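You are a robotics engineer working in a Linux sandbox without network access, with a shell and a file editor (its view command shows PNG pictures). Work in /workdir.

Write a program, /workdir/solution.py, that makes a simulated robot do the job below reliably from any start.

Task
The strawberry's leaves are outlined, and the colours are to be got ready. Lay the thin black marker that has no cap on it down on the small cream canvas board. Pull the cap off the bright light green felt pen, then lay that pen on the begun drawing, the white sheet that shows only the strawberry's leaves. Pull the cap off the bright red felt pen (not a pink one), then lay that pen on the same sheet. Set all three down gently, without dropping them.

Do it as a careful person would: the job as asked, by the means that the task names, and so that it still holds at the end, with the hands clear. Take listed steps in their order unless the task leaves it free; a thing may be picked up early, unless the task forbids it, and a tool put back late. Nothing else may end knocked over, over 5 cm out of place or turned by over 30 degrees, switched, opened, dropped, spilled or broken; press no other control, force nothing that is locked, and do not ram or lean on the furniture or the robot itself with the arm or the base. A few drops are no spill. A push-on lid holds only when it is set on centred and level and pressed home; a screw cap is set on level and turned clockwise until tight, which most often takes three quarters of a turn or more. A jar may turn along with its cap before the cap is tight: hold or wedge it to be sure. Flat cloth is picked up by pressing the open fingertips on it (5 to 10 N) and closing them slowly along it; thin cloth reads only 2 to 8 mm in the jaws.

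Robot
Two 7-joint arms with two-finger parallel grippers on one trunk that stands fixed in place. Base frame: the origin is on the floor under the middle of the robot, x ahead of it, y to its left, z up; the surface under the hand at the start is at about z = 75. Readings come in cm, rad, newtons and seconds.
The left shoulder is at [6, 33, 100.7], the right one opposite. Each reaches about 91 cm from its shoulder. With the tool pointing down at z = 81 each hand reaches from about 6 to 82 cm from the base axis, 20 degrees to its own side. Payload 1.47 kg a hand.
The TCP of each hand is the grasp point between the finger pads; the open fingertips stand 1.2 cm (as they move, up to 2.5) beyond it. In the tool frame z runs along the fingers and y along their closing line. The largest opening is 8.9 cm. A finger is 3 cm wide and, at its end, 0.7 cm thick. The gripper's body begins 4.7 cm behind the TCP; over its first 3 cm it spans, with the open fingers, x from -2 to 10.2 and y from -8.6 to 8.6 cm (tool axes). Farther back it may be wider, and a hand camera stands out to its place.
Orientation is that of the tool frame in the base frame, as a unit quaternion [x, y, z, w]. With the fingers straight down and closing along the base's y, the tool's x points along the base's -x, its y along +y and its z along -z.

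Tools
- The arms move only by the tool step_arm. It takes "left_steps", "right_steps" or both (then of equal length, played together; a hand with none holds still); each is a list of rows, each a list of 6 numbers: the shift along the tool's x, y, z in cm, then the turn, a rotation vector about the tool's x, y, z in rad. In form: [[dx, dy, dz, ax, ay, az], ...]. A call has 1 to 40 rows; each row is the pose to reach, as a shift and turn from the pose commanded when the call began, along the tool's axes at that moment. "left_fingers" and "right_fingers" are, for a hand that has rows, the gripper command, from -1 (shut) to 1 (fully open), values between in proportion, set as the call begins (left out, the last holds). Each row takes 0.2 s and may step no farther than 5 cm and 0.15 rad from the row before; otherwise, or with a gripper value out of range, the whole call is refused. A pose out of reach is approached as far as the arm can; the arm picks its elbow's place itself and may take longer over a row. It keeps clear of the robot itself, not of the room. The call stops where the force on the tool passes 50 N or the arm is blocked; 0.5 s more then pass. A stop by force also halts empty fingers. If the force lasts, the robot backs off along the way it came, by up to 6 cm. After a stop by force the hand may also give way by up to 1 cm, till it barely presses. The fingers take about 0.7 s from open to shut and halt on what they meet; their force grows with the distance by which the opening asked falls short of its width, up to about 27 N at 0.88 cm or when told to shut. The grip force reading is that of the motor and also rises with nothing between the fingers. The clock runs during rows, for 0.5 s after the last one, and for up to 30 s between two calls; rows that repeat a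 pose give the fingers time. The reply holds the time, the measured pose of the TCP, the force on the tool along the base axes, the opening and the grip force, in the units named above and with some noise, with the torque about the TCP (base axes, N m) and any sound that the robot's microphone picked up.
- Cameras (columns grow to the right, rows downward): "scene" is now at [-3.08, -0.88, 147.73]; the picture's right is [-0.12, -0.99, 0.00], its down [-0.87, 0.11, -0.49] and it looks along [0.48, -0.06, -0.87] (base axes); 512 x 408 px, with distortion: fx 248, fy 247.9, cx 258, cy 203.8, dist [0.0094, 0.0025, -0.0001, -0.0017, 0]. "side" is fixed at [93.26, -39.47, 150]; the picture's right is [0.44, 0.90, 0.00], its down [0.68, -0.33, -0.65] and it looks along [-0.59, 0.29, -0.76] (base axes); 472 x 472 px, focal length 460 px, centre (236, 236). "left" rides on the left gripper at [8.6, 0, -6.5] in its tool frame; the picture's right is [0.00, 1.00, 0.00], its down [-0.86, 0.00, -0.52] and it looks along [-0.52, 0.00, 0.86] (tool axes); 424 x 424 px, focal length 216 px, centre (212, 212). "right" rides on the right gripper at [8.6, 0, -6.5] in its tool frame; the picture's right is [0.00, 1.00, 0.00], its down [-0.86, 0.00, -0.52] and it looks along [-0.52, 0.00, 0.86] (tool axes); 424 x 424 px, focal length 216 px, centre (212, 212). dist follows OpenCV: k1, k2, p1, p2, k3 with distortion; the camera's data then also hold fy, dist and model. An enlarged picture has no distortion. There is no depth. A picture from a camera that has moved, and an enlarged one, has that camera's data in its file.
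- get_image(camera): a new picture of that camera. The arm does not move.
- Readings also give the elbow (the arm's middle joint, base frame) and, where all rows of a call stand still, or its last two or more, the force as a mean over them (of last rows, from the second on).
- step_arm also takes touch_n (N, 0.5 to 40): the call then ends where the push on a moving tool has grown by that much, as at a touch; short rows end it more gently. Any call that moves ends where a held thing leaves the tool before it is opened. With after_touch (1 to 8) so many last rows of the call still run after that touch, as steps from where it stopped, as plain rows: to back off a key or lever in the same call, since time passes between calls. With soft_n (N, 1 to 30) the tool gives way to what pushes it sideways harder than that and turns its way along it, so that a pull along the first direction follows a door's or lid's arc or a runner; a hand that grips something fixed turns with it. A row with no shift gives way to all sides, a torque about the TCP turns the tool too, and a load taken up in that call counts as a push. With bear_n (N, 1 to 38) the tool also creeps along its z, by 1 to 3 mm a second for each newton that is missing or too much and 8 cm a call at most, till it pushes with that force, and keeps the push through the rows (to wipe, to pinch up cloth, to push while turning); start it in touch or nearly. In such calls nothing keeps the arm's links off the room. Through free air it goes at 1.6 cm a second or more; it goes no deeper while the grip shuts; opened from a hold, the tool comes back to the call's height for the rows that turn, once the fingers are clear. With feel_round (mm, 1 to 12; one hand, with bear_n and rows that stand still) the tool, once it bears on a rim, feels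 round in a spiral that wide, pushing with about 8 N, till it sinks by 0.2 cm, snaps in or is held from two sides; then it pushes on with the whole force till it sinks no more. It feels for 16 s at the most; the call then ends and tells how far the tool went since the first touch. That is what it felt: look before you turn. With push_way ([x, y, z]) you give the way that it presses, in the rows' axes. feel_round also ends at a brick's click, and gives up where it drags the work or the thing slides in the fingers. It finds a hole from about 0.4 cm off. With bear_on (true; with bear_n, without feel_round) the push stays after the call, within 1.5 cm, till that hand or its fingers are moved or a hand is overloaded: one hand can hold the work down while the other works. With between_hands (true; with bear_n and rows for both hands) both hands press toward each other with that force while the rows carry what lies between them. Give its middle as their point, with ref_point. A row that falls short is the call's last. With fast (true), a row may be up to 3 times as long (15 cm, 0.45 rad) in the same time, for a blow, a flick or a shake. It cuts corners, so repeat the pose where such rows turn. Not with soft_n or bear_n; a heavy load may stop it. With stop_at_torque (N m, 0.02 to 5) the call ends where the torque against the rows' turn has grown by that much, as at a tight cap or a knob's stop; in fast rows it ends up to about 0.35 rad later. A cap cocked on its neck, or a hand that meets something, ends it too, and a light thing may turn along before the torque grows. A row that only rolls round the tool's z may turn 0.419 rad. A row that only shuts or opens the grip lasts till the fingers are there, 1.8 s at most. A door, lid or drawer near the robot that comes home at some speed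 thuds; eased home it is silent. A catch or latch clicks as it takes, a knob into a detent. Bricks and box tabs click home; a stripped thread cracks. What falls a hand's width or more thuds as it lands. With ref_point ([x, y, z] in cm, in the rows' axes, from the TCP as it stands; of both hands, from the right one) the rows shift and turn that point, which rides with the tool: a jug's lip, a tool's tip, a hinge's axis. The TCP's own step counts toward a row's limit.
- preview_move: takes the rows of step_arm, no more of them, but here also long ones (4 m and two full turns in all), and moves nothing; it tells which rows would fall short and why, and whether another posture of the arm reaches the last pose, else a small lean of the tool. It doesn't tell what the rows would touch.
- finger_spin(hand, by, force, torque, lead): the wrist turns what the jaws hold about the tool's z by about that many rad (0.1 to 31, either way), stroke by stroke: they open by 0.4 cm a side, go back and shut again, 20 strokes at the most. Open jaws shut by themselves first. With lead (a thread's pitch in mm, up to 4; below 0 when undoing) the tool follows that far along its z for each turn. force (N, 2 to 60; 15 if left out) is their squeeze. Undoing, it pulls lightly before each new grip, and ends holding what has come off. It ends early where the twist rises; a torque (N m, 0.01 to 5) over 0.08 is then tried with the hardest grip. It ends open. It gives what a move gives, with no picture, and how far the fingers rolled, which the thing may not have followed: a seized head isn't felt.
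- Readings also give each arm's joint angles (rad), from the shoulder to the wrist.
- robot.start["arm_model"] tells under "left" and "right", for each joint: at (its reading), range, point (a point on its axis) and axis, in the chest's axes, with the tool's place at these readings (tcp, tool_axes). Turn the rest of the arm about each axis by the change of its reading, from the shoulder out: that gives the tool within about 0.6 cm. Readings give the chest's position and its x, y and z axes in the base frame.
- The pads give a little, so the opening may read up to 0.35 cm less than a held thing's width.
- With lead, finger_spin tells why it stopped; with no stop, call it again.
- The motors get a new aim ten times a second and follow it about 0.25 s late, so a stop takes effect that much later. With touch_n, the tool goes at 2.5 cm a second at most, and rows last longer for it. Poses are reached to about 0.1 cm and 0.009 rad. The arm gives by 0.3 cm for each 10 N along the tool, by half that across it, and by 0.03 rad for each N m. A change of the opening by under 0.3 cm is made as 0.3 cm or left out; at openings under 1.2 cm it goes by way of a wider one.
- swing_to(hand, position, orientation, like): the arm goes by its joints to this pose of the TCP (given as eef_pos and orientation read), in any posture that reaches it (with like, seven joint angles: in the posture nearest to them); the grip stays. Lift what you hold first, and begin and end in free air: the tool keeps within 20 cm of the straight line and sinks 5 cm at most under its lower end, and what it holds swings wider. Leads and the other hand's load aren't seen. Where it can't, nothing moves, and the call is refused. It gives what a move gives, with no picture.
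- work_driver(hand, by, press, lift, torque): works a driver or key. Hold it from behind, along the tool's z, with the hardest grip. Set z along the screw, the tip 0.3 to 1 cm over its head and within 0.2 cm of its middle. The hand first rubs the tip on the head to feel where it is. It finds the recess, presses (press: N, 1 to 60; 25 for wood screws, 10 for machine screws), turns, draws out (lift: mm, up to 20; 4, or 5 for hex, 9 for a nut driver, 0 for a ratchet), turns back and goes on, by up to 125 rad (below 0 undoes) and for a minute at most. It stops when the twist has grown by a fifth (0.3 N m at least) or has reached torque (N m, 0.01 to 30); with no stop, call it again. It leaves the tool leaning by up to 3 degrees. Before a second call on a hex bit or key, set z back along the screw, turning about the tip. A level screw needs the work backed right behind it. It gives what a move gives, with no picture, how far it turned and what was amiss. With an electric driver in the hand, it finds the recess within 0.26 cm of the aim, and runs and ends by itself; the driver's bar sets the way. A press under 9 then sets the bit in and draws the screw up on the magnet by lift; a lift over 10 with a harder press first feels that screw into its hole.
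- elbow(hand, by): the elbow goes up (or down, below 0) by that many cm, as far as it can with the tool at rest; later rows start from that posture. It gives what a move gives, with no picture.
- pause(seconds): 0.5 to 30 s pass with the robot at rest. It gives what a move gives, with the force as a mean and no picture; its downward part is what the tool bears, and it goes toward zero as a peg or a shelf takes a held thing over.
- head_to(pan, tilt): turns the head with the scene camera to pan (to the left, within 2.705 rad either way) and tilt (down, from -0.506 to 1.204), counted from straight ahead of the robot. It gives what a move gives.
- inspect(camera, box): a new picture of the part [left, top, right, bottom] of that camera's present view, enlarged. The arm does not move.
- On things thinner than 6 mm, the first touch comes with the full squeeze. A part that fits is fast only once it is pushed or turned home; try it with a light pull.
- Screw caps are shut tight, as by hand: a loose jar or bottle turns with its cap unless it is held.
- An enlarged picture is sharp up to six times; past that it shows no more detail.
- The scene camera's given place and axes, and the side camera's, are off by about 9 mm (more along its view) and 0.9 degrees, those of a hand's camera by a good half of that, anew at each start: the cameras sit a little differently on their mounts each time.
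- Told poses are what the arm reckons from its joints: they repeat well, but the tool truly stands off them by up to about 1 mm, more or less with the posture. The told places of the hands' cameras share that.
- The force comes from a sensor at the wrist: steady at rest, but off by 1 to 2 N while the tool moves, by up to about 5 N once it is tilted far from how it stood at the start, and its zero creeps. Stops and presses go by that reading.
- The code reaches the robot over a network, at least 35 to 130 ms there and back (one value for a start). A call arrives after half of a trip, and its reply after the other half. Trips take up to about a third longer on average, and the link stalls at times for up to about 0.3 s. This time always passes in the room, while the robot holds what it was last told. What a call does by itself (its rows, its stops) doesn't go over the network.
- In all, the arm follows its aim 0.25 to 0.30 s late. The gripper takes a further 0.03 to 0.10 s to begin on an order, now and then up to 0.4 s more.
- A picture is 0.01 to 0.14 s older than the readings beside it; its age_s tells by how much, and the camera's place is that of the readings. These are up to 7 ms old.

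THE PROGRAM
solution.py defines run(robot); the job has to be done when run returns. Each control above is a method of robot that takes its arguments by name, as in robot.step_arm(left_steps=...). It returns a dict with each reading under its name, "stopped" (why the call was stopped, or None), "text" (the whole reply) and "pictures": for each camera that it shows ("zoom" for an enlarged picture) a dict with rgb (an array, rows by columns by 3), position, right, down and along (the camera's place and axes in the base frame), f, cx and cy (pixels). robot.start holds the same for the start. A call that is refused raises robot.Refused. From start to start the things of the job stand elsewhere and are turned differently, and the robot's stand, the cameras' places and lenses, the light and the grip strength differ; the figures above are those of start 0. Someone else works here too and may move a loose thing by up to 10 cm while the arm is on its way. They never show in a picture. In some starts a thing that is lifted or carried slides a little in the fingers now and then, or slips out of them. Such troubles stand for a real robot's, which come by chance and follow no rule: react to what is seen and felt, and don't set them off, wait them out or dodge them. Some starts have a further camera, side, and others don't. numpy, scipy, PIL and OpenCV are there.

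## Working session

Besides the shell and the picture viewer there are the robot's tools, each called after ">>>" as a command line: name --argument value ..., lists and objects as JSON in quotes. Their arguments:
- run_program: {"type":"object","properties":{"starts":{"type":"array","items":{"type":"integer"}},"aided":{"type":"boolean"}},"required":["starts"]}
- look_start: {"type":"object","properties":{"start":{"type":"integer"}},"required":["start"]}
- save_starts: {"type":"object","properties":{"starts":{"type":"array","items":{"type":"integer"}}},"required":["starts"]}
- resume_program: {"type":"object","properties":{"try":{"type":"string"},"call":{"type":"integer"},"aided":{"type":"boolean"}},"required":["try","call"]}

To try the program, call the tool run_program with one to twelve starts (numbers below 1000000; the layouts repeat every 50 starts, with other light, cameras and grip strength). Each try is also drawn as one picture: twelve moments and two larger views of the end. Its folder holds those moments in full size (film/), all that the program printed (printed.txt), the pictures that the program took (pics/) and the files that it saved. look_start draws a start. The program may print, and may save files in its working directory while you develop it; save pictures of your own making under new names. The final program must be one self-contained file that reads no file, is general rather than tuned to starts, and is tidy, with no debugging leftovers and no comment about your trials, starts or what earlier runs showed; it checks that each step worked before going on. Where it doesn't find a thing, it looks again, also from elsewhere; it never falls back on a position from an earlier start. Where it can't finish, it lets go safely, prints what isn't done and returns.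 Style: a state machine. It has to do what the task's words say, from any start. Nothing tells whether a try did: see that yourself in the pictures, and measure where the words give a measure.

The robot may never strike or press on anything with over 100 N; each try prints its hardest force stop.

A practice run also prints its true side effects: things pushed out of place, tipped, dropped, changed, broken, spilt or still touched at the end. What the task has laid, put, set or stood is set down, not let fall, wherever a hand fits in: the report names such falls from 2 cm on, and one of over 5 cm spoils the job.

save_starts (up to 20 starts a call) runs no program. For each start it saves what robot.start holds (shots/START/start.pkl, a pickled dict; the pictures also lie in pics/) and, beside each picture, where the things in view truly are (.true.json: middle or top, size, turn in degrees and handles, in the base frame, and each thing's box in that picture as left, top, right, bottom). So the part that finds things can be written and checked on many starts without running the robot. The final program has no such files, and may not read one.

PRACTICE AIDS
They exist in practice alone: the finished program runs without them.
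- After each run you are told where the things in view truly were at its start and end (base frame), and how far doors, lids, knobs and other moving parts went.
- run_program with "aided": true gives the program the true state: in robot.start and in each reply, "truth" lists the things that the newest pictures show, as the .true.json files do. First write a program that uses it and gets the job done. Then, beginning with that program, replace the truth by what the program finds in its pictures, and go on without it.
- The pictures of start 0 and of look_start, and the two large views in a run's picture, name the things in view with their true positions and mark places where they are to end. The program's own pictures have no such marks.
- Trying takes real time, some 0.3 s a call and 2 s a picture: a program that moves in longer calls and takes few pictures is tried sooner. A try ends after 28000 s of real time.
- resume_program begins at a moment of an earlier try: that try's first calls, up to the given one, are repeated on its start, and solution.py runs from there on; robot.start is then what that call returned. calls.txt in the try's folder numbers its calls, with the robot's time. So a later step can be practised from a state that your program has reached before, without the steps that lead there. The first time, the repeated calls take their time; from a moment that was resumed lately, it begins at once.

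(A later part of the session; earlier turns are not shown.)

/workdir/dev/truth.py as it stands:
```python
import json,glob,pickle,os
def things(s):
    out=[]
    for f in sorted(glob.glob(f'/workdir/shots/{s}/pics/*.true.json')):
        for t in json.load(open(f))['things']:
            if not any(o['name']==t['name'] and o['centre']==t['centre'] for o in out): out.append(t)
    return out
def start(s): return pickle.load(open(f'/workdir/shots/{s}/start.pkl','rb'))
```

View /workdir/dev/m0.png

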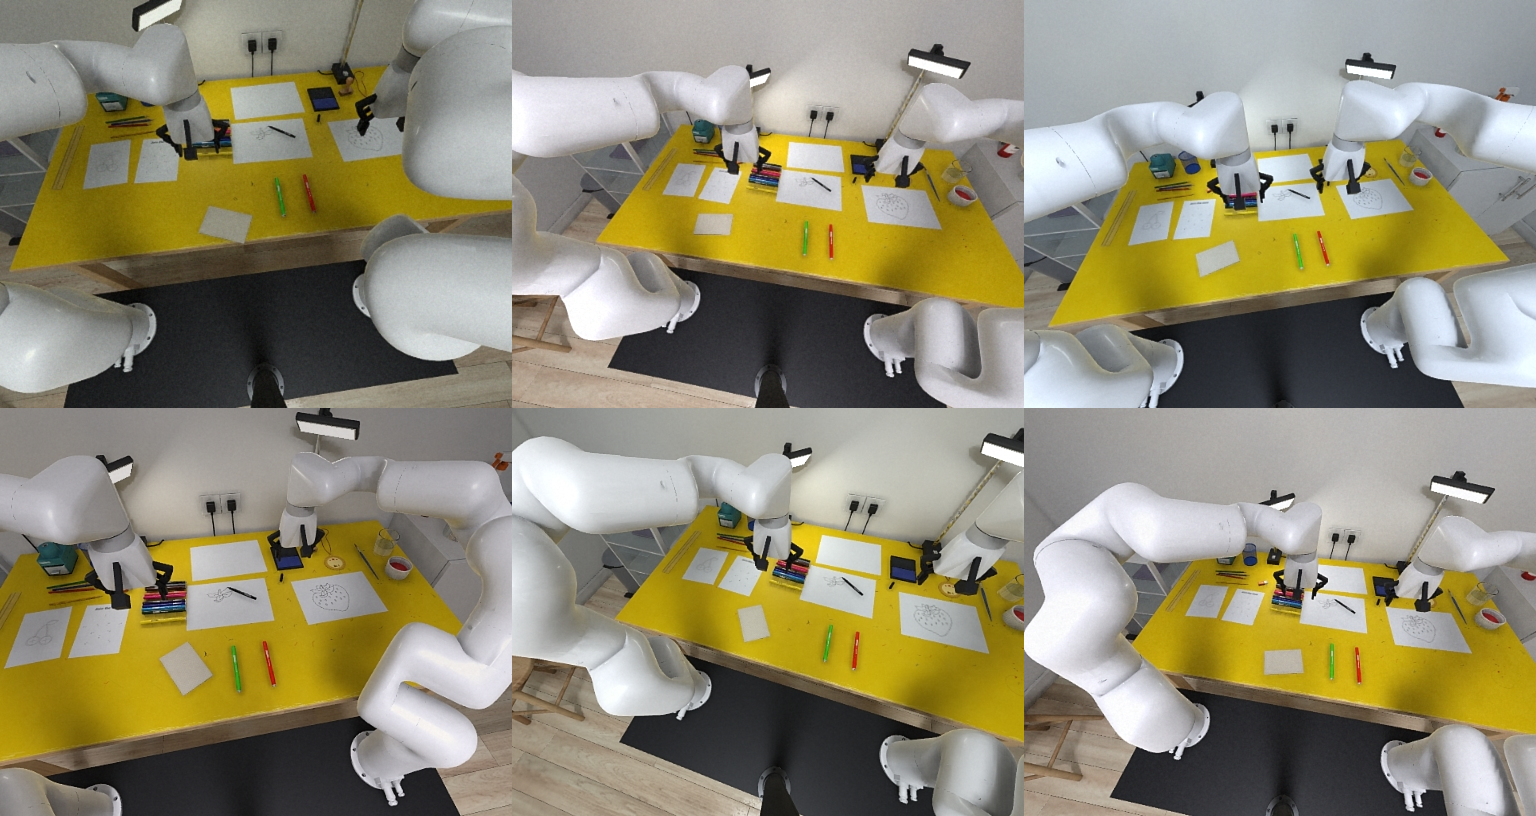

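View /workdir/dev/m2.png

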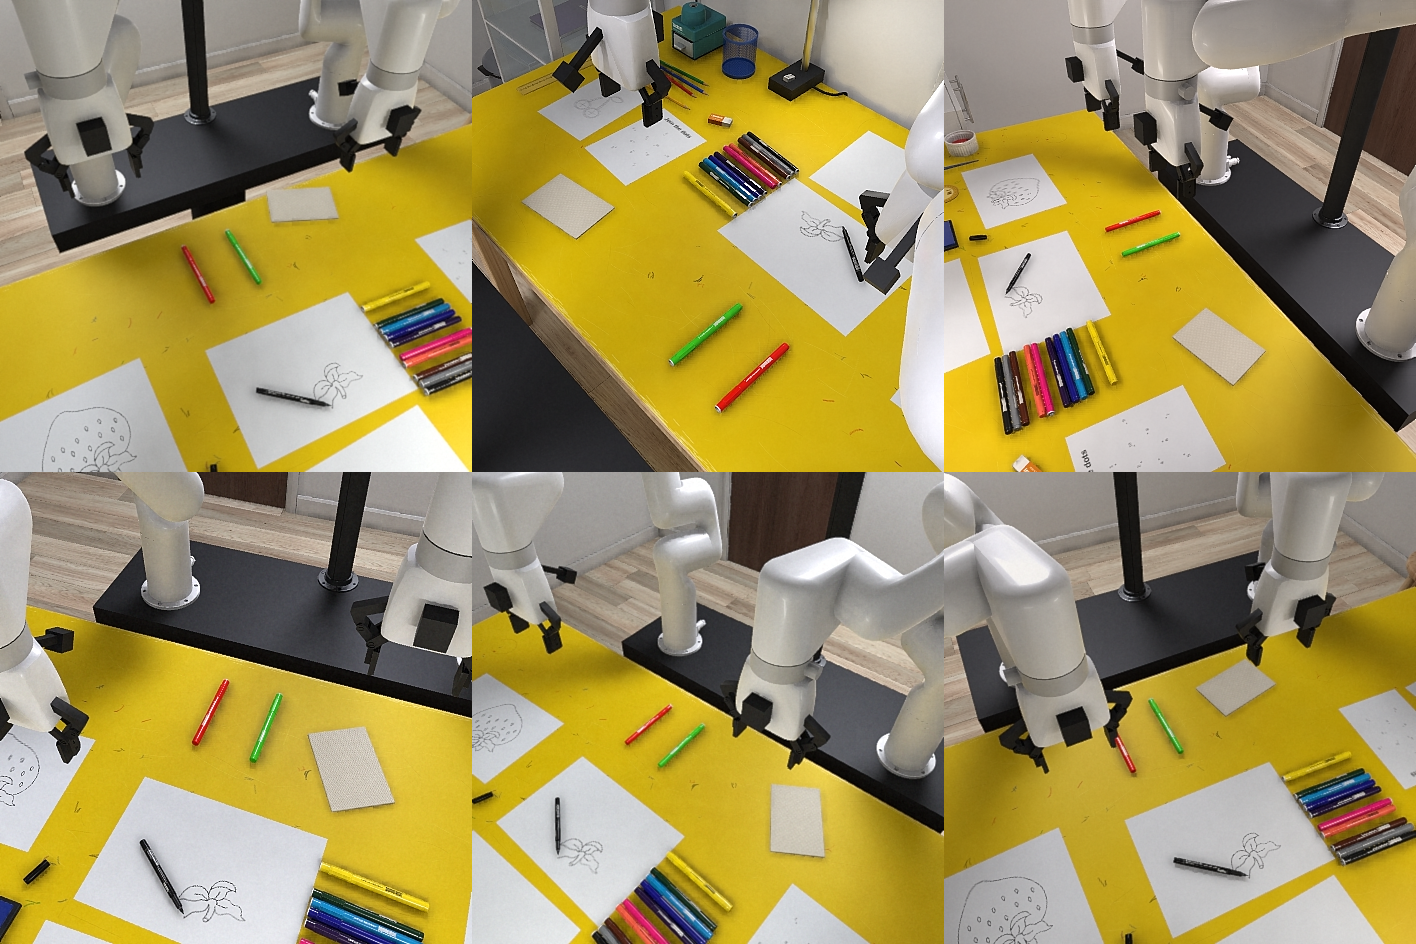

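```bash
cd /workdir; python3 -c "
from PIL import Image
im=Image.new('RGB',(424*4,424*2))
for i,s in enumerate([1,3,8,19]):
    im.paste(Image.open(f'shots/{s}/pics/000_left.png'),(i*424,0))
    im.paste(Image.open(f'shots/{s}/pics/000_right.png'),(i*424,424))
im.save(f'dev/m3.png')
"; cd dev; python3 -c "
from truth import *
seen={}
for s in range(30):
    T=things(s)
    ref=[t for t in T if t['name']=='begun strawberry drawing'][0]['centre']
    for t in T:
        k=(t['name'],round((t['centre'][0]-ref[0])),round(t['centre'][1]-ref[1]))
        if t['name']!='canvas board' and k not in seen:
            seen[k]=1; print(s,t['name'],[round(a-b,1) for a,b in zip(t['centre'],ref)],t.get('size'),t.get('yaw'),t.get('foot_top_z'))
"
```

```text
0 fine marker [3.3, -5.0, 0.5] [1.0, 1.0, 12.4] 142.0 [75.0, 76.0]
0 lime felt pen [-26.0, 0.6, 0.6] [1.3, 1.3, 13.9] -90.0 [75.0, 76.3]
0 begun strawberry drawing [0.0, 0.0, 0.0] None None None
0 felt pen [-26.0, -9.4, 0.6] [1.3, 1.3, 13.9] -90.0 [75.0, 76.3]
0 felt pen [-5.0, 23.1, 0.6] [1.3, 1.3, 13.9] -3.0 [75.0, 76.3]
0 felt pen cap [-5.3, 17.3, 0.6] [1.3, 1.3, 4.4] -3.0 [75.0, 76.3]
0 forest felt pen [-0.9, 22.9, 0.6] [1.3, 1.3, 13.9] -4.0 [74.7, 76.6]
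0 forest felt pen cap [-1.3, 17.2, 0.6] [1.3, 1.3, 4.4] -4.0 [74.7, 76.6]
0 sky felt pen [0.5, 23.1, 0.6] [1.3, 1.3, 13.9] -4.0 [75.0, 76.3]
0 sky felt pen cap [0.1, 17.4, 0.6] [1.3, 1.3, 4.4] -4.0 [75.0, 76.3]
0 felt pen cap [-31.8, -9.4, 0.6] [1.3, 1.3, 4.4] -90.0 [75.0, 76.3]
0 navy felt pen [1.9, 23.1, 0.6] [1.3, 1.3, 13.9] 86.0 [75.0, 76.3]
0 navy felt pen cap [1.4, 17.3, 0.6] [1.3, 1.3, 4.4] 86.0 [75.0, 76.3]
0 lime felt pen cap [-31.8, 0.6, 0.6] [1.3, 1.3, 4.4] -90.0 [75.0, 76.3]
0 felt pen [3.4, 23.1, 0.6] [1.3, 1.3, 13.9] -4.0 [75.0, 76.3]
1 strawberry colouring page [-3.6, -39.9, 0.0] None None None
1 fine marker cap [8.7, -21.6, 0.7] [1.1, 1.3, 3.8] 70.0 [75.0, 76.3]
2 felt pen cap [3.0, 17.3, 0.6] [1.3, 1.3, 4.4] -4.0 [75.0, 76.3]
3 ink pad [16.8, -26.4, 0.6] [11.0, 7.2, 1.1] -90.0 [75.0, 76.1]
3 ink pad lid [24.2, -26.4, 0.3] None None None
3 rubber stamp [22.9, -37.4, 3.7] [6.0, 2.9, 7.5] -78.0 [75.0, 82.5]
3 cardboard medal [14.3, -45.4, 0.2] [9.0, 9.9, 0.5] -90.0 [74.9, 75.4]
8 magenta felt pen cap [6.5, 27.8, 0.6] [1.3, 1.3, 4.4] -5.0 [74.7, 76.6]
8 magenta felt pen [6.0, 22.1, 0.6] [1.3, 1.3, 13.9] -5.0 [74.7, 76.6]
14 dot-to-dot sheet [-4.1, 42.6, 0.0] None None None
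19 eraser [12.4, 37.1, 0.6] [5.0, 2.1, 1.2] -65.0 [75.0, 76.2]
19 salmon felt pen [7.5, 22.8, 0.6] [1.3, 1.3, 13.9] -5.0 [75.0, 76.3]
19 felt pen [10.2, 22.9, 0.6] [1.3, 1.3, 13.9] -5.0 [75.0, 76.3]
```

View /workdir/dev/m3.png

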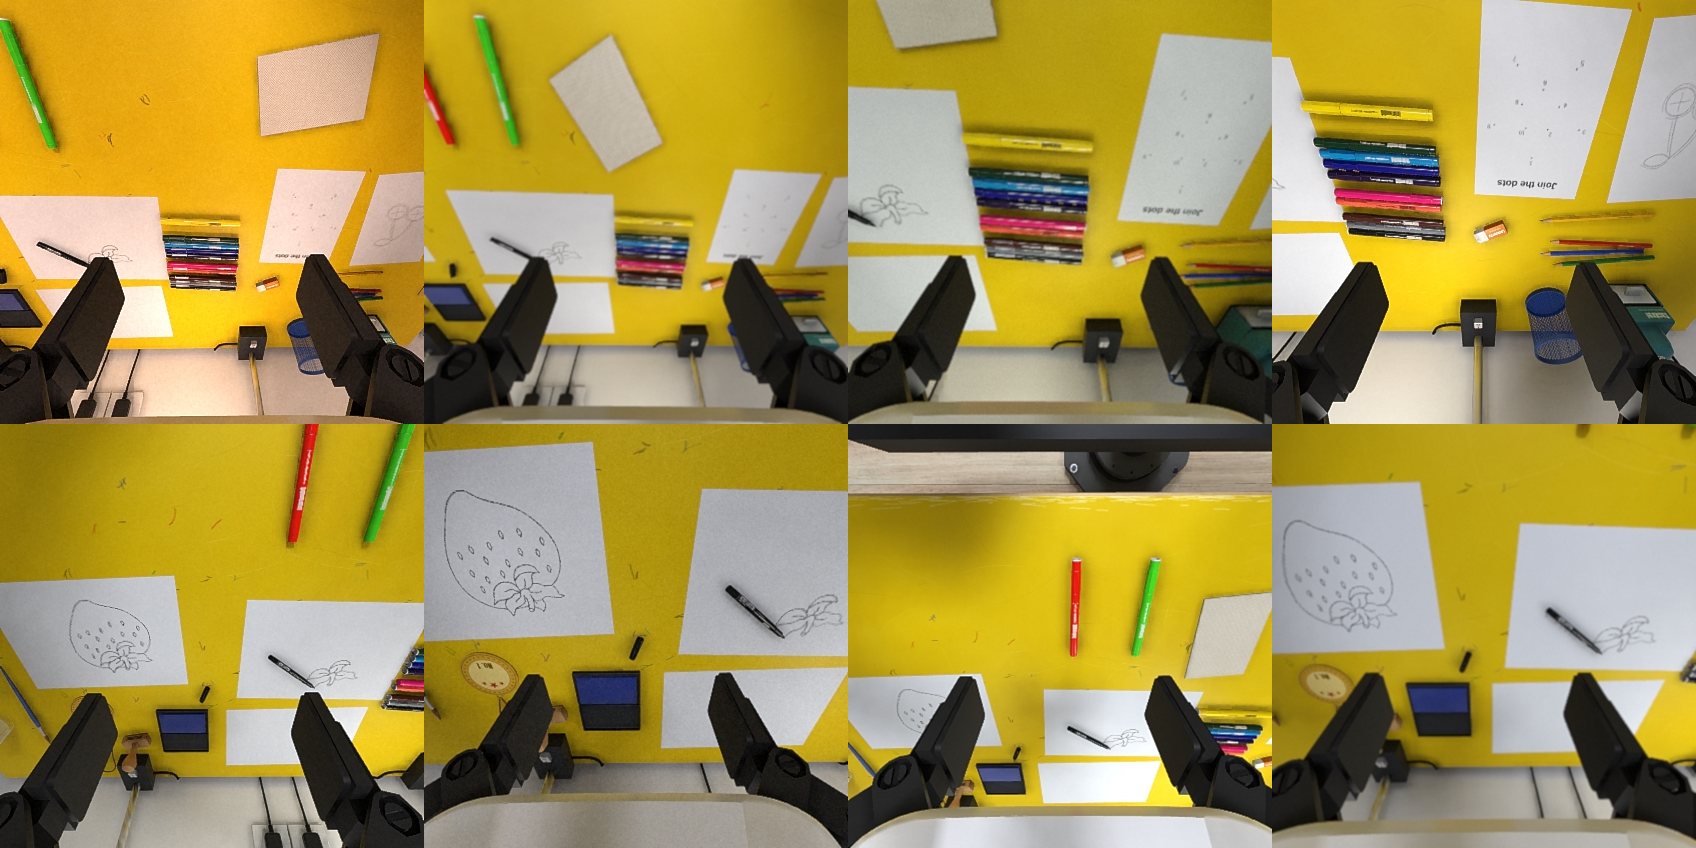

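```bash
cd /workdir; python3 -c "
from PIL import Image
im=Image.new('RGB',(512*3,408*2))
for i,s in enumerate([12,13,19,22,24,25]):
    im.paste(Image.open(f'shots/{s}/pics/000_scene.png'),((i%3)*512,(i//3)*408))
im.save(f'dev/m0.png')
im=Image.new('RGB',(472*4,472*2))
for i,s in enumerate(range(6,14)):
    im.paste(Image.open(f'shots/{s}/pics/000_side.png'),((i%4)*472,(i//4)*472))
im.save(f'dev/m2.png')
"; cd dev; python3 -c "
from truth import *
for s in range(30):
    st=start(s); print(s,st['left_joint angles'],st['right_joint angles'], st['pictures']['left']['f'], st['pictures']['right']['f'], st['pictures']['side']['position'])
"
```

```text
0 [0.497, -0.066, 0.023, 2.1, 0.0, 1.108, -2.62] [-1.031, -0.738, 0.707, 2.257, 0.454, 1.497, 2.637] 215.7 215.7 [ 93.26 -39.47 150.  ]
1 [0.688, -0.265, -0.25, 2.131, -0.068, 1.269, -2.677] [1.288, -0.394, -1.023, 2.121, -0.353, 1.253, -2.724] 215.7 215.7 [  3.78 -39.67 151.94]
2 [0.714, -0.145, 0.003, 1.965, 0.0, 1.323, -2.426] [1.325, -0.656, -0.775, 2.19, -0.443, 1.466, -2.426] 215.7 215.7 [ 68.9   59.94 145.55]
3 [0.906, -0.286, -0.44, 2.126, -0.122, 1.276, -2.621] [-0.761, 0.632, 1.183, 1.662, -0.607, 1.272, -2.597] 215.7 215.7 [ 91.68  11.4  147.8 ]
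4 [0.684, -0.251, -0.248, 2.162, -0.066, 1.222, -2.677] [1.239, -0.36, -1.021, 2.049, -0.318, 1.3, -2.808] 215.7 215.7 [ 83.16  35.95 151.99]
5 [0.504, 0.072, 0.131, 1.864, -0.01, 1.208, -2.506] [1.461, -0.489, -1.246, 2.121, -0.49, 1.23, -2.71] 215.7 215.7 [ 89.12 -35.15 149.61]
6 [0.695, -0.223, -0.237, 2.093, -0.054, 1.267, -2.66] [-1.038, 0.67, 1.417, 1.731, -0.681, 1.349, -2.63] 215.7 215.7 [ 91.9   53.79 137.94]
7 [0.333, -0.017, 0.141, 1.936, 0.003, 1.223, -2.667] [1.323, -0.689, -0.771, 2.206, -0.463, 1.48, -2.417] 215.7 215.7 [ 91.02 -15.22 150.62]
8 [0.026, 0.375, 0.382, 1.646, -0.15, 1.15, -2.697] [0.977, -0.853, -0.503, 2.634, -0.384, 1.314, -2.409] 215.7 215.7 [ 86.97 -40.04 146.29]
9 [0.714, -0.173, -0.014, 1.993, -0.002, 1.323, -2.44] [1.567, -0.84, -0.998, 2.117, -0.675, 1.567, -2.375] 215.7 215.7 [ 89.23 -31.48 148.53]
10 [0.688, -0.237, -0.246, 2.161, -0.059, 1.213, -2.669] [1.41, -0.522, -0.841, 2.147, -0.391, 1.377, -2.426] 215.7 215.7 [ 73.74 -40.05 154.15]
11 [0.463, -0.091, 0.045, 2.091, 0.003, 1.141, -2.635] [1.395, -0.588, -0.831, 2.171, -0.429, 1.408, -2.41] 215.7 215.7 [ 96.03 -21.55 148.87]
12 [0.483, -0.03, 0.084, 1.897, 0.003, 1.272, -2.578] [1.517, -0.506, -1.265, 2.187, -0.525, 1.175, -2.628] 215.7 215.7 [ 88.27   7.89 150.43]
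13 [0.705, -0.195, -0.227, 2.023, -0.045, 1.309, -2.648] [1.23, -0.401, -0.998, 2.08, -0.347, 1.302, -2.775] 215.7 215.7 [ 89.86 -15.58 155.28]
14 [0.255, 0.031, 0.159, 2.019, -0.005, 1.091, -2.724] [1.112, -0.571, -0.785, 2.18, -0.398, 1.4, -2.658] 215.7 215.7 [-13.07 -40.63 138.69]
15 [0.838, -0.202, -0.363, 2.15, -0.077, 1.182, -2.632] [1.607, -0.494, -1.244, 2.194, -0.506, 1.168, -2.52] 215.7 215.7 [ 84.17  55.31 141.03]
16 [0.834, -0.164, -0.117, 1.981, -0.019, 1.323, -2.419] [1.1, -0.536, -0.838, 2.115, -0.394, 1.417, -2.74] 215.7 215.7 [ 87.11   3.46 155.93]
17 [0.271, 0.052, 0.202, 2.016, -0.012, 1.073, -2.66] [1.363, -0.595, -0.799, 2.155, -0.419, 1.44, -2.424] 215.7 215.7 [-15.12 -41.76 141.77]
18 [0.717, -0.12, -0.201, 2.0, -0.024, 1.26, -2.616] [1.361, -0.36, -1.016, 2.187, -0.33, 1.169, -2.632] 215.7 215.7 [ 15.6   73.47 142.59]
19 [-0.506, 0.487, 0.871, 1.555, -0.384, 1.279, -2.723] [1.974, -0.78, -1.581, 1.819, -0.796, 1.388, -2.569] 215.7 215.7 [ -1.26 -52.77 150.77]
20 [0.712, -0.138, 0.009, 1.957, 0.002, 1.323, -2.421] [-1.141, -0.693, 0.901, 2.229, 0.532, 1.414, 2.679] 215.7 215.7 [ 86.88 -47.56 144.81]
21 [1.438, -0.555, -0.846, 2.117, -0.41, 1.428, -2.407] [1.15, -0.367, -0.648, 2.112, -0.225, 1.333, -2.552] 215.7 215.7 [ 37.77  83.82 145.63]
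22 [0.031, 0.377, 0.382, 1.637, -0.15, 1.159, -2.693] [-1.047, -0.271, 0.817, 2.173, 0.215, 1.164, 2.806] 215.7 215.7 [  1.26 -69.6  135.05]
23 [0.557, -0.117, -0.047, 1.97, -0.005, 1.286, -2.628] [1.447, -0.576, -1.283, 2.155, -0.588, 1.23, -2.707] 215.7 215.7 [ 89.11 -32.33 155.29]
24 [-0.377, 0.66, 0.946, 1.407, -0.536, 1.346, -2.552] [1.489, -0.45, -1.318, 2.04, -0.459, 1.255, -2.791] 215.7 215.7 [ 90.36  -7.66 157.42]
25 [0.298, 0.061, 0.229, 1.737, -0.014, 1.346, -2.611] [-1.504, -0.452, 1.321, 2.039, 0.463, 1.257, 2.78] 215.7 215.7 [ 54.05 -78.98 131.52]
26 [0.452, -0.096, 0.049, 2.114, 0.003, 1.122, -2.641] [1.002, -0.766, -0.548, 2.676, -0.401, 1.185, -2.396] 215.7 215.7 [ 67.2  -72.52 133.51]
27 [1.225, -0.559, -0.721, 2.192, -0.363, 1.401, -2.491] [1.157, -0.209, -0.634, 2.084, -0.131, 1.229, -2.564] 215.7 215.7 [ 86.13  43.57 154.56]
28 [0.506, 0.054, 0.119, 1.855, -0.007, 1.232, -2.515] [1.173, -0.661, -0.895, 2.246, -0.51, 1.375, -2.635] 215.7 215.7 [ 88.73  39.29 140.58]
29 [0.695, -0.229, -0.237, 2.086, -0.056, 1.278, -2.662] [1.438, -0.435, -0.881, 2.152, -0.344, 1.293, -2.44] 215.7 215.7 [ 71.81 -61.25 132.  ]
```

View /workdir/dev/m0.png

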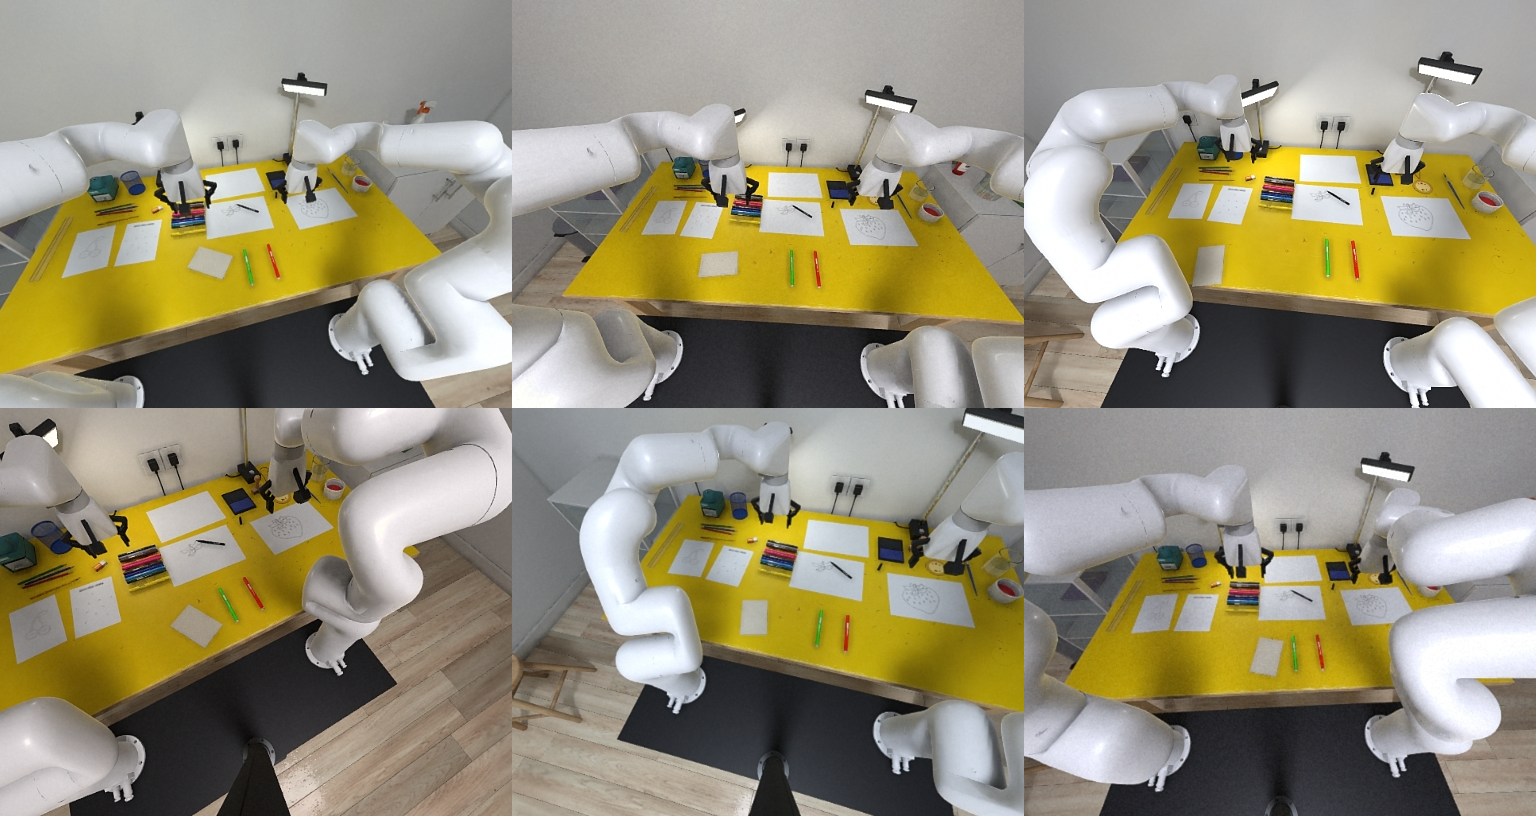

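```bash
cd /workdir/dev; python3 -c "
from truth import *
import numpy as np
def ray(s,u,v):
    p=start(s)['pictures']['scene']
    d=p['along']+p['right']*(u-p['cx'])/p['f']+p['down']*(v-p['cy'])/p['f']
    ref=np.array([t for t in things(s) if t['name']=='begun strawberry drawing'][0]['centre'])-[62.1,-12.6,75]
    return p['position']-ref,d/np.linalg.norm(d)
for name,obs in (('R',[(19,426,71),(12,305,87),(13,379,100),(1,427,66),(2,347,70),(3,328,22),(5,437,84),(25,363,61)]),('L',[(19,236,93),(0,157,14)])):
    A=0;b=0
    for o in obs:
        p,d=ray(*o); M=np.eye(3)-np.outer(d,d); A=A+M; b=b+M@p
    print(name,np.linalg.solve(A,b))
    p,d=ray(*obs[0])
    for x in (70,80,90): print(p+d*(x-p[0])/d[0])
"
cat > /workdir/solution.py <<'E'
import numpy as np, pickle
from scipy.spatial.transform import Rotation as Rot

def frame(yaw, lean=0.0):
    x=np.array([np.cos(yaw),np.sin(yaw),0]); z=np.array([0,0,-1.0]); y=np.cross(z,x)
    return np.column_stack([x*np.cos(lean)+z*np.sin(lean), y, z*np.cos(lean)-x*np.sin(lean)])

class B:
    def __init__(s,robot): s.r=robot; s.last=robot.start
    def pose(s,h): return np.array(s.last[h+'_eef_pos'],float), Rot.from_quat(s.last[h+'_orientation']).as_matrix()
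    def rows(s,h,P,R,step=3.0):
        p0,R0=s.pose(h)
        d=R0.T@(np.array(P)-p0); w=Rot.from_matrix(R0.T@R).as_rotvec()
        n=int(max(1,np.ceil(np.linalg.norm(d)/step),np.ceil(np.linalg.norm(w)/0.13)))
        return [list(np.r_[d,w]*(i+1)/n) for i in range(n)]
    def move(s,h,P,R,f=None,step=3.0,**k):
        a={h+'_steps':s.rows(h,P,R,step)}
        if f is not None: a[h+'_fingers']=f
        s.last=s.r.step_arm(**a,**k)
        print('MOVE',h,np.round(P,1),'->',s.last[h+'_eef_pos'],s.last['stopped'],s.last[h+'_joint angles'],s.last[h+'_elbow'],s.last[h+'_wrist_force'],s.last[h+'_finger_gap'],s.last[h+'_gripper_force'],list(s.last.get('pictures',{})))
        return s.last
    def swing(s,h,P,R,like):
        s.last=s.r.swing_to(hand=h,position=list(P),orientation=list(Rot.from_matrix(R).as_quat()),like=like)
        print('SWING',h,s.last['text'])

def run(robot):
    b=B(robot)
    T={}
    for t in robot.start['truth']: T.setdefault(t['name'],t)
    print(list(T))
    b.swing('left',[34,42,95],frame(np.pi/2),[-0.3,-0.3,0,2.2,0,1.2,1.2])
    b.swing('right',[34,-42,95],frame(-np.pi/2),[-0.3,-0.3,0,2.2,0,1.2,1.2])
    r=robot.head_to(pan=0,tilt=0.95); print(r['text'])
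    r=robot.get_image(camera='scene'); print(r['text'],list(r))
    r=robot.inspect(camera='scene',box=[170,100,340,260]); print(r['text'],{k:(v if k!='rgb' else v.shape) for k,v in r['pictures']['zoom'].items()})
    g=np.array(T['lime felt pen']['centre'])
    lean=np.radians(12)
    b.move('left',[g[0]-4+8,g[1],90],frame(0,0))
    robot.get_image(camera='left')
    b.move('left',[g[0]+4.5,g[1],82],frame(0,lean),f=-0.2)
    robot.get_image(camera='left')
    r=b.move('left',[g[0]+4.5,g[1],76.5],frame(0,lean),touch_n=3,step=0.5); print(r['text'])
    p,R=b.pose('left')
    b.move('left',p+[0,0,0.2],frame(0,lean))
    p,R=b.pose('left')
    r=b.move('left',p,R,f=-1); print(r['text'])
    robot.get_image(camera='left')
    b.move('right',[26,-35,90],frame(-2.5,0),f=-0.2)
    b.move('right',[22,g[1]-8,86],frame(np.pi,lean))
    pv=robot.preview_move(right_steps=b.rows('right',[g[0]-6.2,g[1],82],frame(np.pi,lean))); print(pv['text'],list(pv))
    r=b.move('right',[g[0]-6.2,g[1],82],frame(np.pi,lean)); print(r['text'])
    robot.get_image(camera='right')
    r=b.move('right',[g[0]-6.2,g[1],p[2]],frame(np.pi,lean),touch_n=3,step=0.5); print(r['text'])
    p2,R2=b.pose('right')
    r=b.move('right',p2,R2,f=-1); print(r['text'])
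    robot.get_image(camera='right');robot.get_image(camera='side');robot.get_image(camera='scene')
    for i in range(10):
        r=b.move('left',p+[0.5*(i+1),0,0],R); print(r['right_wrist_force'])
    robot.get_image(camera='right');robot.get_image(camera='left')
    r=b.move('right',p2,R2,f=-0.2)
    r=b.move('right',p2+[0,0,6],R2)
    robot.get_image(camera='right')
E
```

```text
R [ 79.67892876 -45.77587942 122.58369899]
[ 70.         -39.50013677 126.49483121]
[ 80.         -45.12123488 123.32667719]
[ 90.         -50.742333   120.15852317]
L [ 83.76022766  18.4860771  110.70779036]
[ 70.          14.99397906 118.2851694 ]
[ 80.          16.96999734 113.97249261]
[ 90.          18.94601561 109.65981583]
```

>>> run_program --starts '[2]' --aided true

```text
start 2: the program ran to its end; ended at 43 s after 38 calls; force stops 0; side effects: felt lime is still touched; picture: runs/003_start2/film.png
truly, at the start (base frame, cm): fine marker middle [65.4, -17.6, 75.5], turned 142.0 degrees; canvas board middle [37.0, 19.1, 75.2], turned 107.0 degrees; lime felt pen middle [36.0, -12.0, 75.6], turned -90.0 degrees; begun strawberry drawing middle [62.1, -12.6, 75.0], its own corners [[52.0, 2.5, 75.0], [51.2, -27.2, 75.0], [72.2, -27.7, 75.0], [73.0, 2.0, 75.0]], 100% lying open; felt pen middle [36.0, -22.0, 75.6], turned -90.0 degrees; felt pen cap middle [30.3, -22.0, 75.6], turned -90.0 degrees; lime felt pen cap middle [30.3, -12.0, 75.6], turned -90.0 degrees; felt pen cap middle [56.8, 4.7, 75.6], turned -3.0 degrees; felt pen middle [57.1, 10.5, 75.6], turned -3.0 degrees; forest felt pen cap middle [60.8, 4.6, 75.6], turned -4.0 degrees; sky felt pen cap middle [62.2, 4.8, 75.6], turned -4.0 degrees; forest felt pen middle [61.2, 10.3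, 75.6], turned -4.0 degrees; navy felt pen cap middle [63.5, 4.7, 75.6], turned 86.0 degrees; sky felt pen middle [62.6, 10.5, 75.6], turned -4.0 degrees; navy felt pen middle [64.0, 10.5, 75.6], turned 86.0 degrees; felt pen cap middle [65.1, 4.7, 75.6], turned -4.0 degrees
truly, at the end (base frame, cm): fine marker middle [65.4, -17.6, 75.5], turned 142.0 degrees; canvas board middle [37.0, 19.1, 75.2], turned 107.0 degrees; lime felt pen middle [41.1, -12.0, 75.6], turned -90.0 degrees; begun strawberry drawing middle [62.1, -12.6, 75.0], its own corners [[52.0, 2.5, 75.0], [51.2, -27.2, 75.0], [72.2, -27.7, 75.0], [73.0, 2.0, 75.0]], 100% lying open; felt pen middle [36.0, -22.0, 75.6], turned -90.0 degrees; lime felt pen cap middle [35.3, -12.0, 75.6], turned -90.0 degrees; felt pen cap middle [30.3, -22.0, 75.6], turned -90.0 degrees; felt pen cap middle [56.8, 4.7, 75.6], turned -3.0 degrees; forest felt pen cap middle [60.8, 4.6, 75.6], turned -4.0 degrees; sky felt pen cap middle [62.2, 4.8, 75.6], turned -4.0 degrees; navy felt pen cap middle [63.5, 4.7, 75.6], turned 86.0 degrees; felt pen cap middle [65.1, 4.7, 75.6], turned -4.0 degrees; felt pen middle [57.1, 10.5, 75.6], turned -3.0 degrees; forest felt pen middle [61.2, 10.3, 75.6], turned -4.0 degrees; salmon felt pen cap middle [69.1, 4.5, 75.6], turned -5.0 degrees; sky felt pen middle [62.6, 10.5, 75.6], turned -4.0 degrees
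.01]
right_finger_gap: 0.0
right_gripper_force: 21.1
right_joint angles: [0.136, -1.243, 0.48, 3.131, 0.476, 1.114, 3.063]
right_elbow: [-20.29, -34.21, 114.5]
right joints allow a turn about the tool's z of: [0.0, -6.283]
chest position: [0.01, -0.0, 100.69]
chest axes: [[1.0, 0.0, 0.0], [0.0, 1.0, 0.0], [0.0, 0.0, 1.0]]
head pan, tilt: [0.0, 0.949]
MOVE left [ 41.  -12.   77.9] -> [40.99, -11.99, 77.84] None [0.211, 0.874, 0.827, 1.625, -0.511, 1.054, 1.168] [29.42, 23.99, 116.8] [0.0, -0.4, 0.9] 1.29 28.0 []
[-0.1, -0.2, -0.1]
MOVE left [ 41.5 -12.   77.9] -> [41.49, -11.99, 77.84] None [0.215, 0.881, 0.822, 1.606, -0.511, 1.063, 1.159] [29.49, 23.99, 116.59] [-0.2, -0.2, 0.4] 1.29 28.0 []
[-0.1, -0.1, 0.0]
MOVE left [ 42.  -12.   77.9] -> [42.01, -11.97, 77.97] None [0.216, 0.887, 0.819, 1.588, -0.511, 1.072, 1.15] [29.59, 23.89, 116.4] [-0.1, -0.2, 0.3] 1.29 27.9 []
[-0.1, -0.2, 0.0]
MOVE left [ 42.5 -12.   77.9] -> [42.41, -11.95, 77.85] None [0.22, 0.895, 0.813, 1.573, -0.511, 1.079, 1.143] [29.72, 23.79, 116.2] [-0.3, -0.5, 0.7] 1.29 28.0 []
[-0.2, -0.1, 0.0]
MOVE left [ 43.  -12.   77.9] -> [42.97, -11.97, 77.85] None [0.225, 0.904, 0.808, 1.552, -0.51, 1.089, 1.133] [29.81, 23.69, 116.0] [-0.1, -0.2, 0.0] 1.29 27.4 []
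[-0.1, -0.1, 0.0]
MOVE left [ 43.5 -12.   77.9] -> [43.44, -12.0, 77.84] None [0.229, 0.913, 0.803, 1.532, -0.51, 1.098, 1.124] [29.89, 23.6, 115.7] [-0.5, -0.3, 0.9] 1.29 28.0 []
[-0.2, -0.1, 0.0]
MOVE left [ 44.  -12.   77.9] -> [44.01, -11.97, 77.95] None [0.232, 0.92, 0.799, 1.511, -0.51, 1.108, 1.115] [30.01, 23.48, 115.61] [-0.5, -0.3, 0.1] 1.29 27.4 []
[-0.1, 0.0, -0.1]
MOVE left [ 44.5 -12.   77.9] -> [44.44, -12.03, 77.87] None [0.237, 0.93, 0.794, 1.492, -0.51, 1.115, 1.107] [30.1, 23.3, 115.3] [-0.7, -0.5, 0.5] 1.29 28.2 []
[-0.1, 0.0, 0.1]
MOVE left [ 45.  -12.   77.9] -> [44.96, -11.95, 77.85] None [0.239, 0.937, 0.791, 1.473, -0.51, 1.124, 1.098] [30.17, 23.31, 115.11] [-1.0, -0.4, 0.0] 1.29 28.3 []
[0.0, 0.0, -0.1]
MOVE left [ 45.5 -12.   77.9] -> [45.5, -11.99, 77.82] None [0.246, 0.948, 0.785, 1.449, -0.508, 1.134, 1.089] [30.3, 23.11, 114.82] [-0.3, 0.1, 0.5] 1.29 27.9 []
[-0.1, -0.2, 0.0]
MOVE right [ 24.3 -24.3  86.9] -> [24.32, -24.26, 86.93] None [0.136, -1.243, 0.48, 3.131, 0.476, 1.114, 3.063] [-20.29, -34.21, 114.5] [-0.2, -0.1, 0.0] 3.61 0.1 []
MOVE right [ 24.3 -24.3  92.9] -> [24.27, -24.21, 92.93] None [-0.073, -1.346, 0.483, 2.965, 0.49, 1.363, 2.929] [-21.31, -28.6, 111.8] [0.1, 0.1, -0.4] 3.61 0.1 []
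```

```bash
cd /workdir/runs/003_start2; ls . pics film; cat calls.txt | cut -c1-160; grep -v -E "chest|head pan|torque" printed.txt | cut -c1-400 | head -150
```

```text
.:
calls.txt
film
film.png
pics
printed.txt
solution.py

film:
00_0s.png
01_10s.png
02_11s.png
03_11s.png
04_17s.png
05_22s.png
06_28s.png
07_31s.png
08_37s.png
09_37s.png
10_42s.png
11_43s.png

pics:
000_left.json
000_left.png
000_right.json
000_right.png
000_scene.json
000_scene.png
000_side.json
000_side.png
005_scene.json
005_scene.png
006_zoom.json
006_zoom.png
008_left.json
008_left.png
011_left.json
011_left.png
016_left.json
016_left.png
022_right.json
022_right.png
025_right.json
025_right.png
026_side.json
026_side.png
027_scene.json
027_scene.png
039_right.json
039_right.png
040_left.json
040_left.png
044_right.json
044_right.png
1 4.8 s swing_to
2 9.6 s swing_to
3 10.8 s head_to
4 11.0 s get_image
5 11.1 s inspect
6 15.6 s step_arm
7 15.8 s get_image
8 17.2 s step_arm
9 17.4 s get_image
10 20.3 s step_arm
11 21.2 s step_arm
12 22.3 s step_arm
13 22.5 s get_image
14 24.8 s step_arm
15 26.9 s step_arm
16 27.1 s preview_move
17 28.3 s step_arm
18 28.4 s get_image
19 29.3 s step_arm
20 30.6 s step_arm
21 30.7 s get_image
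22 30.9 s get_image
23 31.0 s get_image
24 31.9 s step_arm
25 32.8 s step_arm
26 33.8 s step_arm
27 34.7 s step_arm
28 35.7 s step_arm
29 36.6 s step_arm
30 37.5 s step_arm
31 38.3 s step_arm
32 39.2 s step_arm
33 40.1 s step_arm
34 40.2 s get_image
35 40.4 s get_image
36 41.7 s step_arm
37 43.0 s step_arm
38 43.1 s get_image
['fine marker', 'canvas board', 'lime felt pen', 'begun strawberry drawing', 'felt pen', 'felt pen cap', 'lime felt pen cap', 'forest felt pen cap', 'sky felt pen cap', 'forest felt pen', 'navy felt pen cap', 'sky felt pen', 'navy felt pen']
SWING left time_s: 4.8
left_eef_pos: [34.01, 41.99, 94.99]
left_orientation: [0.706, 0.708, 0.0, 0.003]
left_wrist_force: [0.1, 0.0, -0.3]
left_finger_gap: 8.89
left_gripper_force: 0.1
left_joint angles: [-0.665, -0.639, 0.312, 2.628, 0.208, 1.134, 1.073]
left_elbow: [-3.59, 23.42, 127.19]
right_eef_pos: [40.09, -23.09, 104.88]
right_orientation: [0.0, 1.0, 0.0, 0.0]
right_wrist_force: [0.2, 0.1, -0.1]
right_finger_gap: 8.89
right_gripper_force: 0.0
right_joint angles: [1.325, -0.658, -0.775, 2.19, -0.445, 1.466, -2.426]
right_elbow: [5.93, -48.4, 126.2]
SWING right time_s: 9.6
left_eef_pos: [33.96, 42.03, 95.0]
left_orientation: [0.707, 0.707, 0.0, 0.003]
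left_wrist_force: [-0.1, 0.0, 0.2]
left_finger_gap: 8.89
left_gripper_force: 0.1
left_joint angles: [-0.665, -0.639, 0.311, 2.628, 0.208, 1.136, 1.07]
left_elbow: [-3.59, 23.42, 127.19]
right_eef_pos: [34.0, -42.02, 94.96]
right_orientation: [0.708, -0.706, 0.0, -0.001]
right_wrist_force: [0.0, 0.3, 0.1]
right_finger_gap: 8.89
right_gripper_force: 0.0
right_joint angles: [-0.677, -0.641, 0.323, 2.628, 0.213, 1.136, 1.061]
right_elbow: [-3.49, -23.19, 127.19]
time_s: 10.8
left_eef_pos: [33.96, 42.02, 95.0]
left_orientation: [0.707, 0.707, -0.001, 0.002]
left_wrist_force: [-0.1, 0.0, 0.0]
left_finger_gap: 8.89
left_gripper_force: 0.1
left_joint angles: [-0.665, -0.639, 0.311, 2.628, 0.208, 1.136, 1.07]
left_elbow: [-3.59, 23.42, 127.19]
right_eef_pos: [34.01, -42.01, 94.98]
right_orientation: [0.709, -0.705, 0.001, -0.002]
right_wrist_force: [0.0, -0.1, 0.0]
right_finger_gap: 8.89
right_gripper_force: 0.0
right_joint angles: [-0.677, -0.641, 0.323, 2.628, 0.213, 1.136, 1.061]
right_elbow: [-3.49, -23.29, 127.18]
taken ['stopped', 'text', 'taken', 'truth', 'pictures']
2.57 times; it has an f, cx and cy of its own {'position': array([ -2.17,   0.  , 148.6 ]), 'right': array([ 2.e-04, -1.e+00,  0.e+00]), 'down': array([-8.127e-01, -1.000e-04, -5.826e-01]), 'along': array([ 5.826e-01,  1.000e-04, -8.127e-01]), 'f': 532.8, 'cx': 263.1, 'cy': 265.4, 'age_s': 0.104, 'rgb': (410, 512, 3)}
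MOVE left [ 40. -12.  90.] -> [40.02, -12.0, 89.72] None [0.162, 0.572, 0.934, 1.721, -0.508, 1.119, 1.253] [23.6, 25.9, 123.6] [0.2, -0.1, -0.2] 8.89 0.2 []
MOVE left [ 40.5 -12.   82. ] -> [40.52, -12.06, 82.01] None [0.178, 0.812, 0.887, 1.621, -0.48, 1.127, 1.171] [28.41, 24.79, 118.49] [-0.2, 0.0, 0.4] 3.57 0.1 []
MOVE left [ 40.5 -12.   76.5] -> [40.58, -11.99, 77.68] stopped in row 12 (left hand): the force on the tool changed by as much as was asked; the commanded pose now lies on the row's line, as far along as the tool got [0.209, 0.871, 0.829, 1.639, -0.515, 1.045, 1.176] [29.3, 24.11, 116.91] [-0.6, 0.0, 1.4] 3.57 0.1 []
time_s: 20.3
left_eef_pos: [40.58, -11.99, 77.68]
left_orientation: [0.995, 0.0, -0.105, 0.0]
left_wrist_force: [-0.6, 0.0, 1.4]
left_finger_gap: 3.57
left_gripper_force: 0.1
left_joint angles: [0.209, 0.871, 0.829, 1.639, -0.515, 1.045, 1.176]
left_elbow: [29.3, 24.11, 116.91]
right_eef_pos: [34.01, -42.01, 94.98]
right_orientation: [0.709, -0.705, 0.001, -0.002]
right_wrist_force: [0.0, 0.2, 0.2]
right_finger_gap: 8.89
right_gripper_force: 0.0
right_joint angles: [-0.675, -0.641, 0.321, 2.628, 0.213, 1.136, 1.061]
right_elbow: [-3.49, -23.29, 127.21]
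left joints allow a turn about the tool's z of: [4.538, -2.443]
stopped in row 12 (left hand): the force on the tool changed by as much as was asked; the commanded pose now lies on the row's line, as far along as the tool got
MOVE left [ 40.6 -12.   77.9] -> [40.47, -11.98, 77.87] None [0.208, 0.866, 0.833, 1.644, -0.511, 1.045, 1.176] [29.29, 24.11, 116.99] [-0.7, -0.2, 0.3] 3.57 0.1 []
MOVE left [ 40.5 -12.   77.9] -> [40.47, -11.98, 77.86] None [0.208, 0.866, 0.833, 1.642, -0.513, 1.045, 1.176] [29.29, 24.11, 116.99] [-0.7, -0.3, 0.7] 1.29 28.0 []
time_s: 22.3
left_eef_pos: [40.47, -11.98, 77.86]
left_orientation: [0.995, -0.001, -0.105, 0.001]
left_wrist_force: [-0.7, -0.3, 0.7]
left_mean force: [-0.51, -0.27, 0.42]
left_finger_gap: 1.29
left_gripper_force: 28.0
left_joint angles: [0.208, 0.866, 0.833, 1.642, -0.513, 1.045, 1.176]
left_elbow: [29.29, 24.11, 116.99]
right_eef_pos: [34.01, -42.01, 94.98]
right_orientation: [0.709, -0.705, 0.0, -0.001]
right_wrist_force: [-0.1, 0.0, 0.2]
right_mean force: [-0.04, 0.04, 0.14]
right_finger_gap: 8.89
right_gripper_force: 0.0
right_joint angles: [-0.675, -0.641, 0.321, 2.628, 0.213, 1.136, 1.061]
right_elbow: [-3.49, -23.29, 127.21]
left joints allow a turn about the tool's z of: [4.538, -2.443]
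MOVE right [ 26 -35  90] -> [26.03, -34.99, 89.96] None [-0.654, -1.147, 0.536, 2.953, 0.503, 1.306, 1.944] [-12.1, -15.81, 116.91] [0.2, 0.8, -0.1] 3.53 0.0 []
MOVE right [ 22. -20.  86.] -> [23.52, -25.83, 87.59] None [0.063, -1.367, 0.476, 3.14, 0.48, 1.237, 2.953] [-21.8, -32.3, 111.2] [0.0, -0.1, -0.3] 3.53 0.0 []
right hand would fall short: row 1, 2, 3, 4, 5, 6 (row 1: the arm would meet the robot's body; short by 0.8 cm and 0.017 rad; another posture of the arm reaches the last pose) ['stopped', 'text', 'right hand would fall short', 'truth', 'pictures']
MOVE right [ 29.8 -12.   82. ] -> [24.32, -24.25, 86.94] None [0.136, -1.241, 0.482, 3.129, 0.476, 1.114, 3.065] [-20.31, -34.11, 114.6] [0.0, 0.0, 0.3] 3.53 0.1 []
time_s: 28.3
left_eef_pos: [40.47, -11.99, 77.86]
left_orientation: [0.995, -0.001, -0.105, 0.001]
left_wrist_force: [-0.2, -0.3, 0.4]
left_finger_gap: 1.29
left_gripper_force: 28.7
left_joint angles: [0.208, 0.866, 0.831, 1.642, -0.511, 1.045, 1.176]
left_elbow: [29.29, 24.11, 116.99]
right_eef_pos: [24.32, -24.25, 86.94]
right_orientation: [-0.109, 0.992, 0.0, 0.068]
right_wrist_force: [0.0, 0.0, 0.3]
right_finger_gap: 3.53
right_gripper_force: 0.1
right_joint angles: [0.136, -1.241, 0.482, 3.129, 0.476, 1.114, 3.065]
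right_elbow: [-20.31, -34.11, 114.6]
right hand out of reach, approached as far as the arm can: row 1 (row 1: the arm would meet the robot's body; short by 0.8 cm and 0.017 rad)
right joints allow a turn about the tool's z of: [0.0, -6.283]
MOVE right [ 29.8 -12.   77.9] -> [24.32, -24.26, 86.93] None [0.136, -1.243, 0.48, 3.131, 0.476, 1.114, 3.063] [-20.29, -34.21, 114.5] [-0.2, -0.2, 0.0] 3.53 0.2 []
time_s: 29.3
left_eef_pos: [40.47, -11.99, 77.86]
left_orientation: [0.995, -0.001, -0.105, 0.001]
left_wrist_force: [-0.3, -0.2, 0.3]
left_finger_gap: 1.29
left_gripper_force: 27.8
left_joint angles: [0.208, 0.866, 0.831, 1.642, -0.511, 1.045, 1.176]
left_elbow: [29.29, 24.11, 116.99]
right_eef_pos: [24.32, -24.26, 86.93]
right_orientation: [-0.109, 0.992, 0.002, 0.069]
right_wrist_force: [-0.2, -0.2, 0.0]
right_finger_gap: 3.53
right_gripper_force: 0.2
right_joint angles: [0.136, -1.243, 0.48, 3.131, 0.476, 1.114, 3.063]
right_elbow: [-20.29, -34.21, 114.5]
right hand out of reach, approached as far as the arm can: row 1 (row 1: the arm would meet the robot's body; short by 0.5 cm and 0.0 rad)
right joints allow a turn about the tool's z of: [0.0, -6.283]
MOVE right [ 24.3 -24.3  86.9] -> [24.32, -24.26, 86.93] None [0.136, -1.243, 0.48, 3.131, 0.476, 1.114, 3.063] [-20.29, -34.21, 114.5] [-0.2, -0.1, 0.2] 0.0 21.1 []
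time_s: 30.6
left_eef_pos: [40.47, -11.98, 77.86]
left_orientation: [0.995, 0.0, -0.105, 0.001]
left_wrist_force: [-0.1, -0.1, 0.4]
left_mean force: [-0.31, -0.24, 0.29]
left_finger_gap: 1.29
left_gripper_force: 27.9
left_joint angles: [0.208, 0.866, 0.831, 1.642, -0.511, 1.045, 1.176]
left_elbow: [29.29, 24.11, 116.99]
right_eef_pos: [24.32, -24.26, 86.93]
right_orientation: [-0.109, 0.992, 0.002, 0.069]
right_wrist_force: [-0.2, -0.1, 0.2]
right_mean force: [-0.16, -0.12, 0.07]
right_finger_gap: 0.0
right_gripper_force: 21.1
right_joint angles: [0.136, -1.243, 0.48, 3.131, 0.476, 1.114, 3.063]
right_elbow: [-20.29, -34.21, 114.5]
right joints allow a turn about the tool's z of: [0.0, -6.283]
MOVE left [ 41.  -12.   77.9] -> [40.99, -11.99, 77.84] None [0.211, 0.874, 0.827, 1.625, -0.511, 1.054, 1.168] [29.42, 23.99, 116.8] [0.0, -0.4, 0.9] 1.29 28.0 []
[-0.1, -0.2, -0.1]
MOVE left [ 41.5 -12.   77.9] -> [41.49, -11.99, 77.84] None [0.215, 0.881, 0.822, 1.606, -0.511, 1.063, 1.159] [29.49, 23.99, 116.59] [-0.2, -0.2, 0.4] 1.29 28.0 []
[-0.1, -0.1, 0.0]
```

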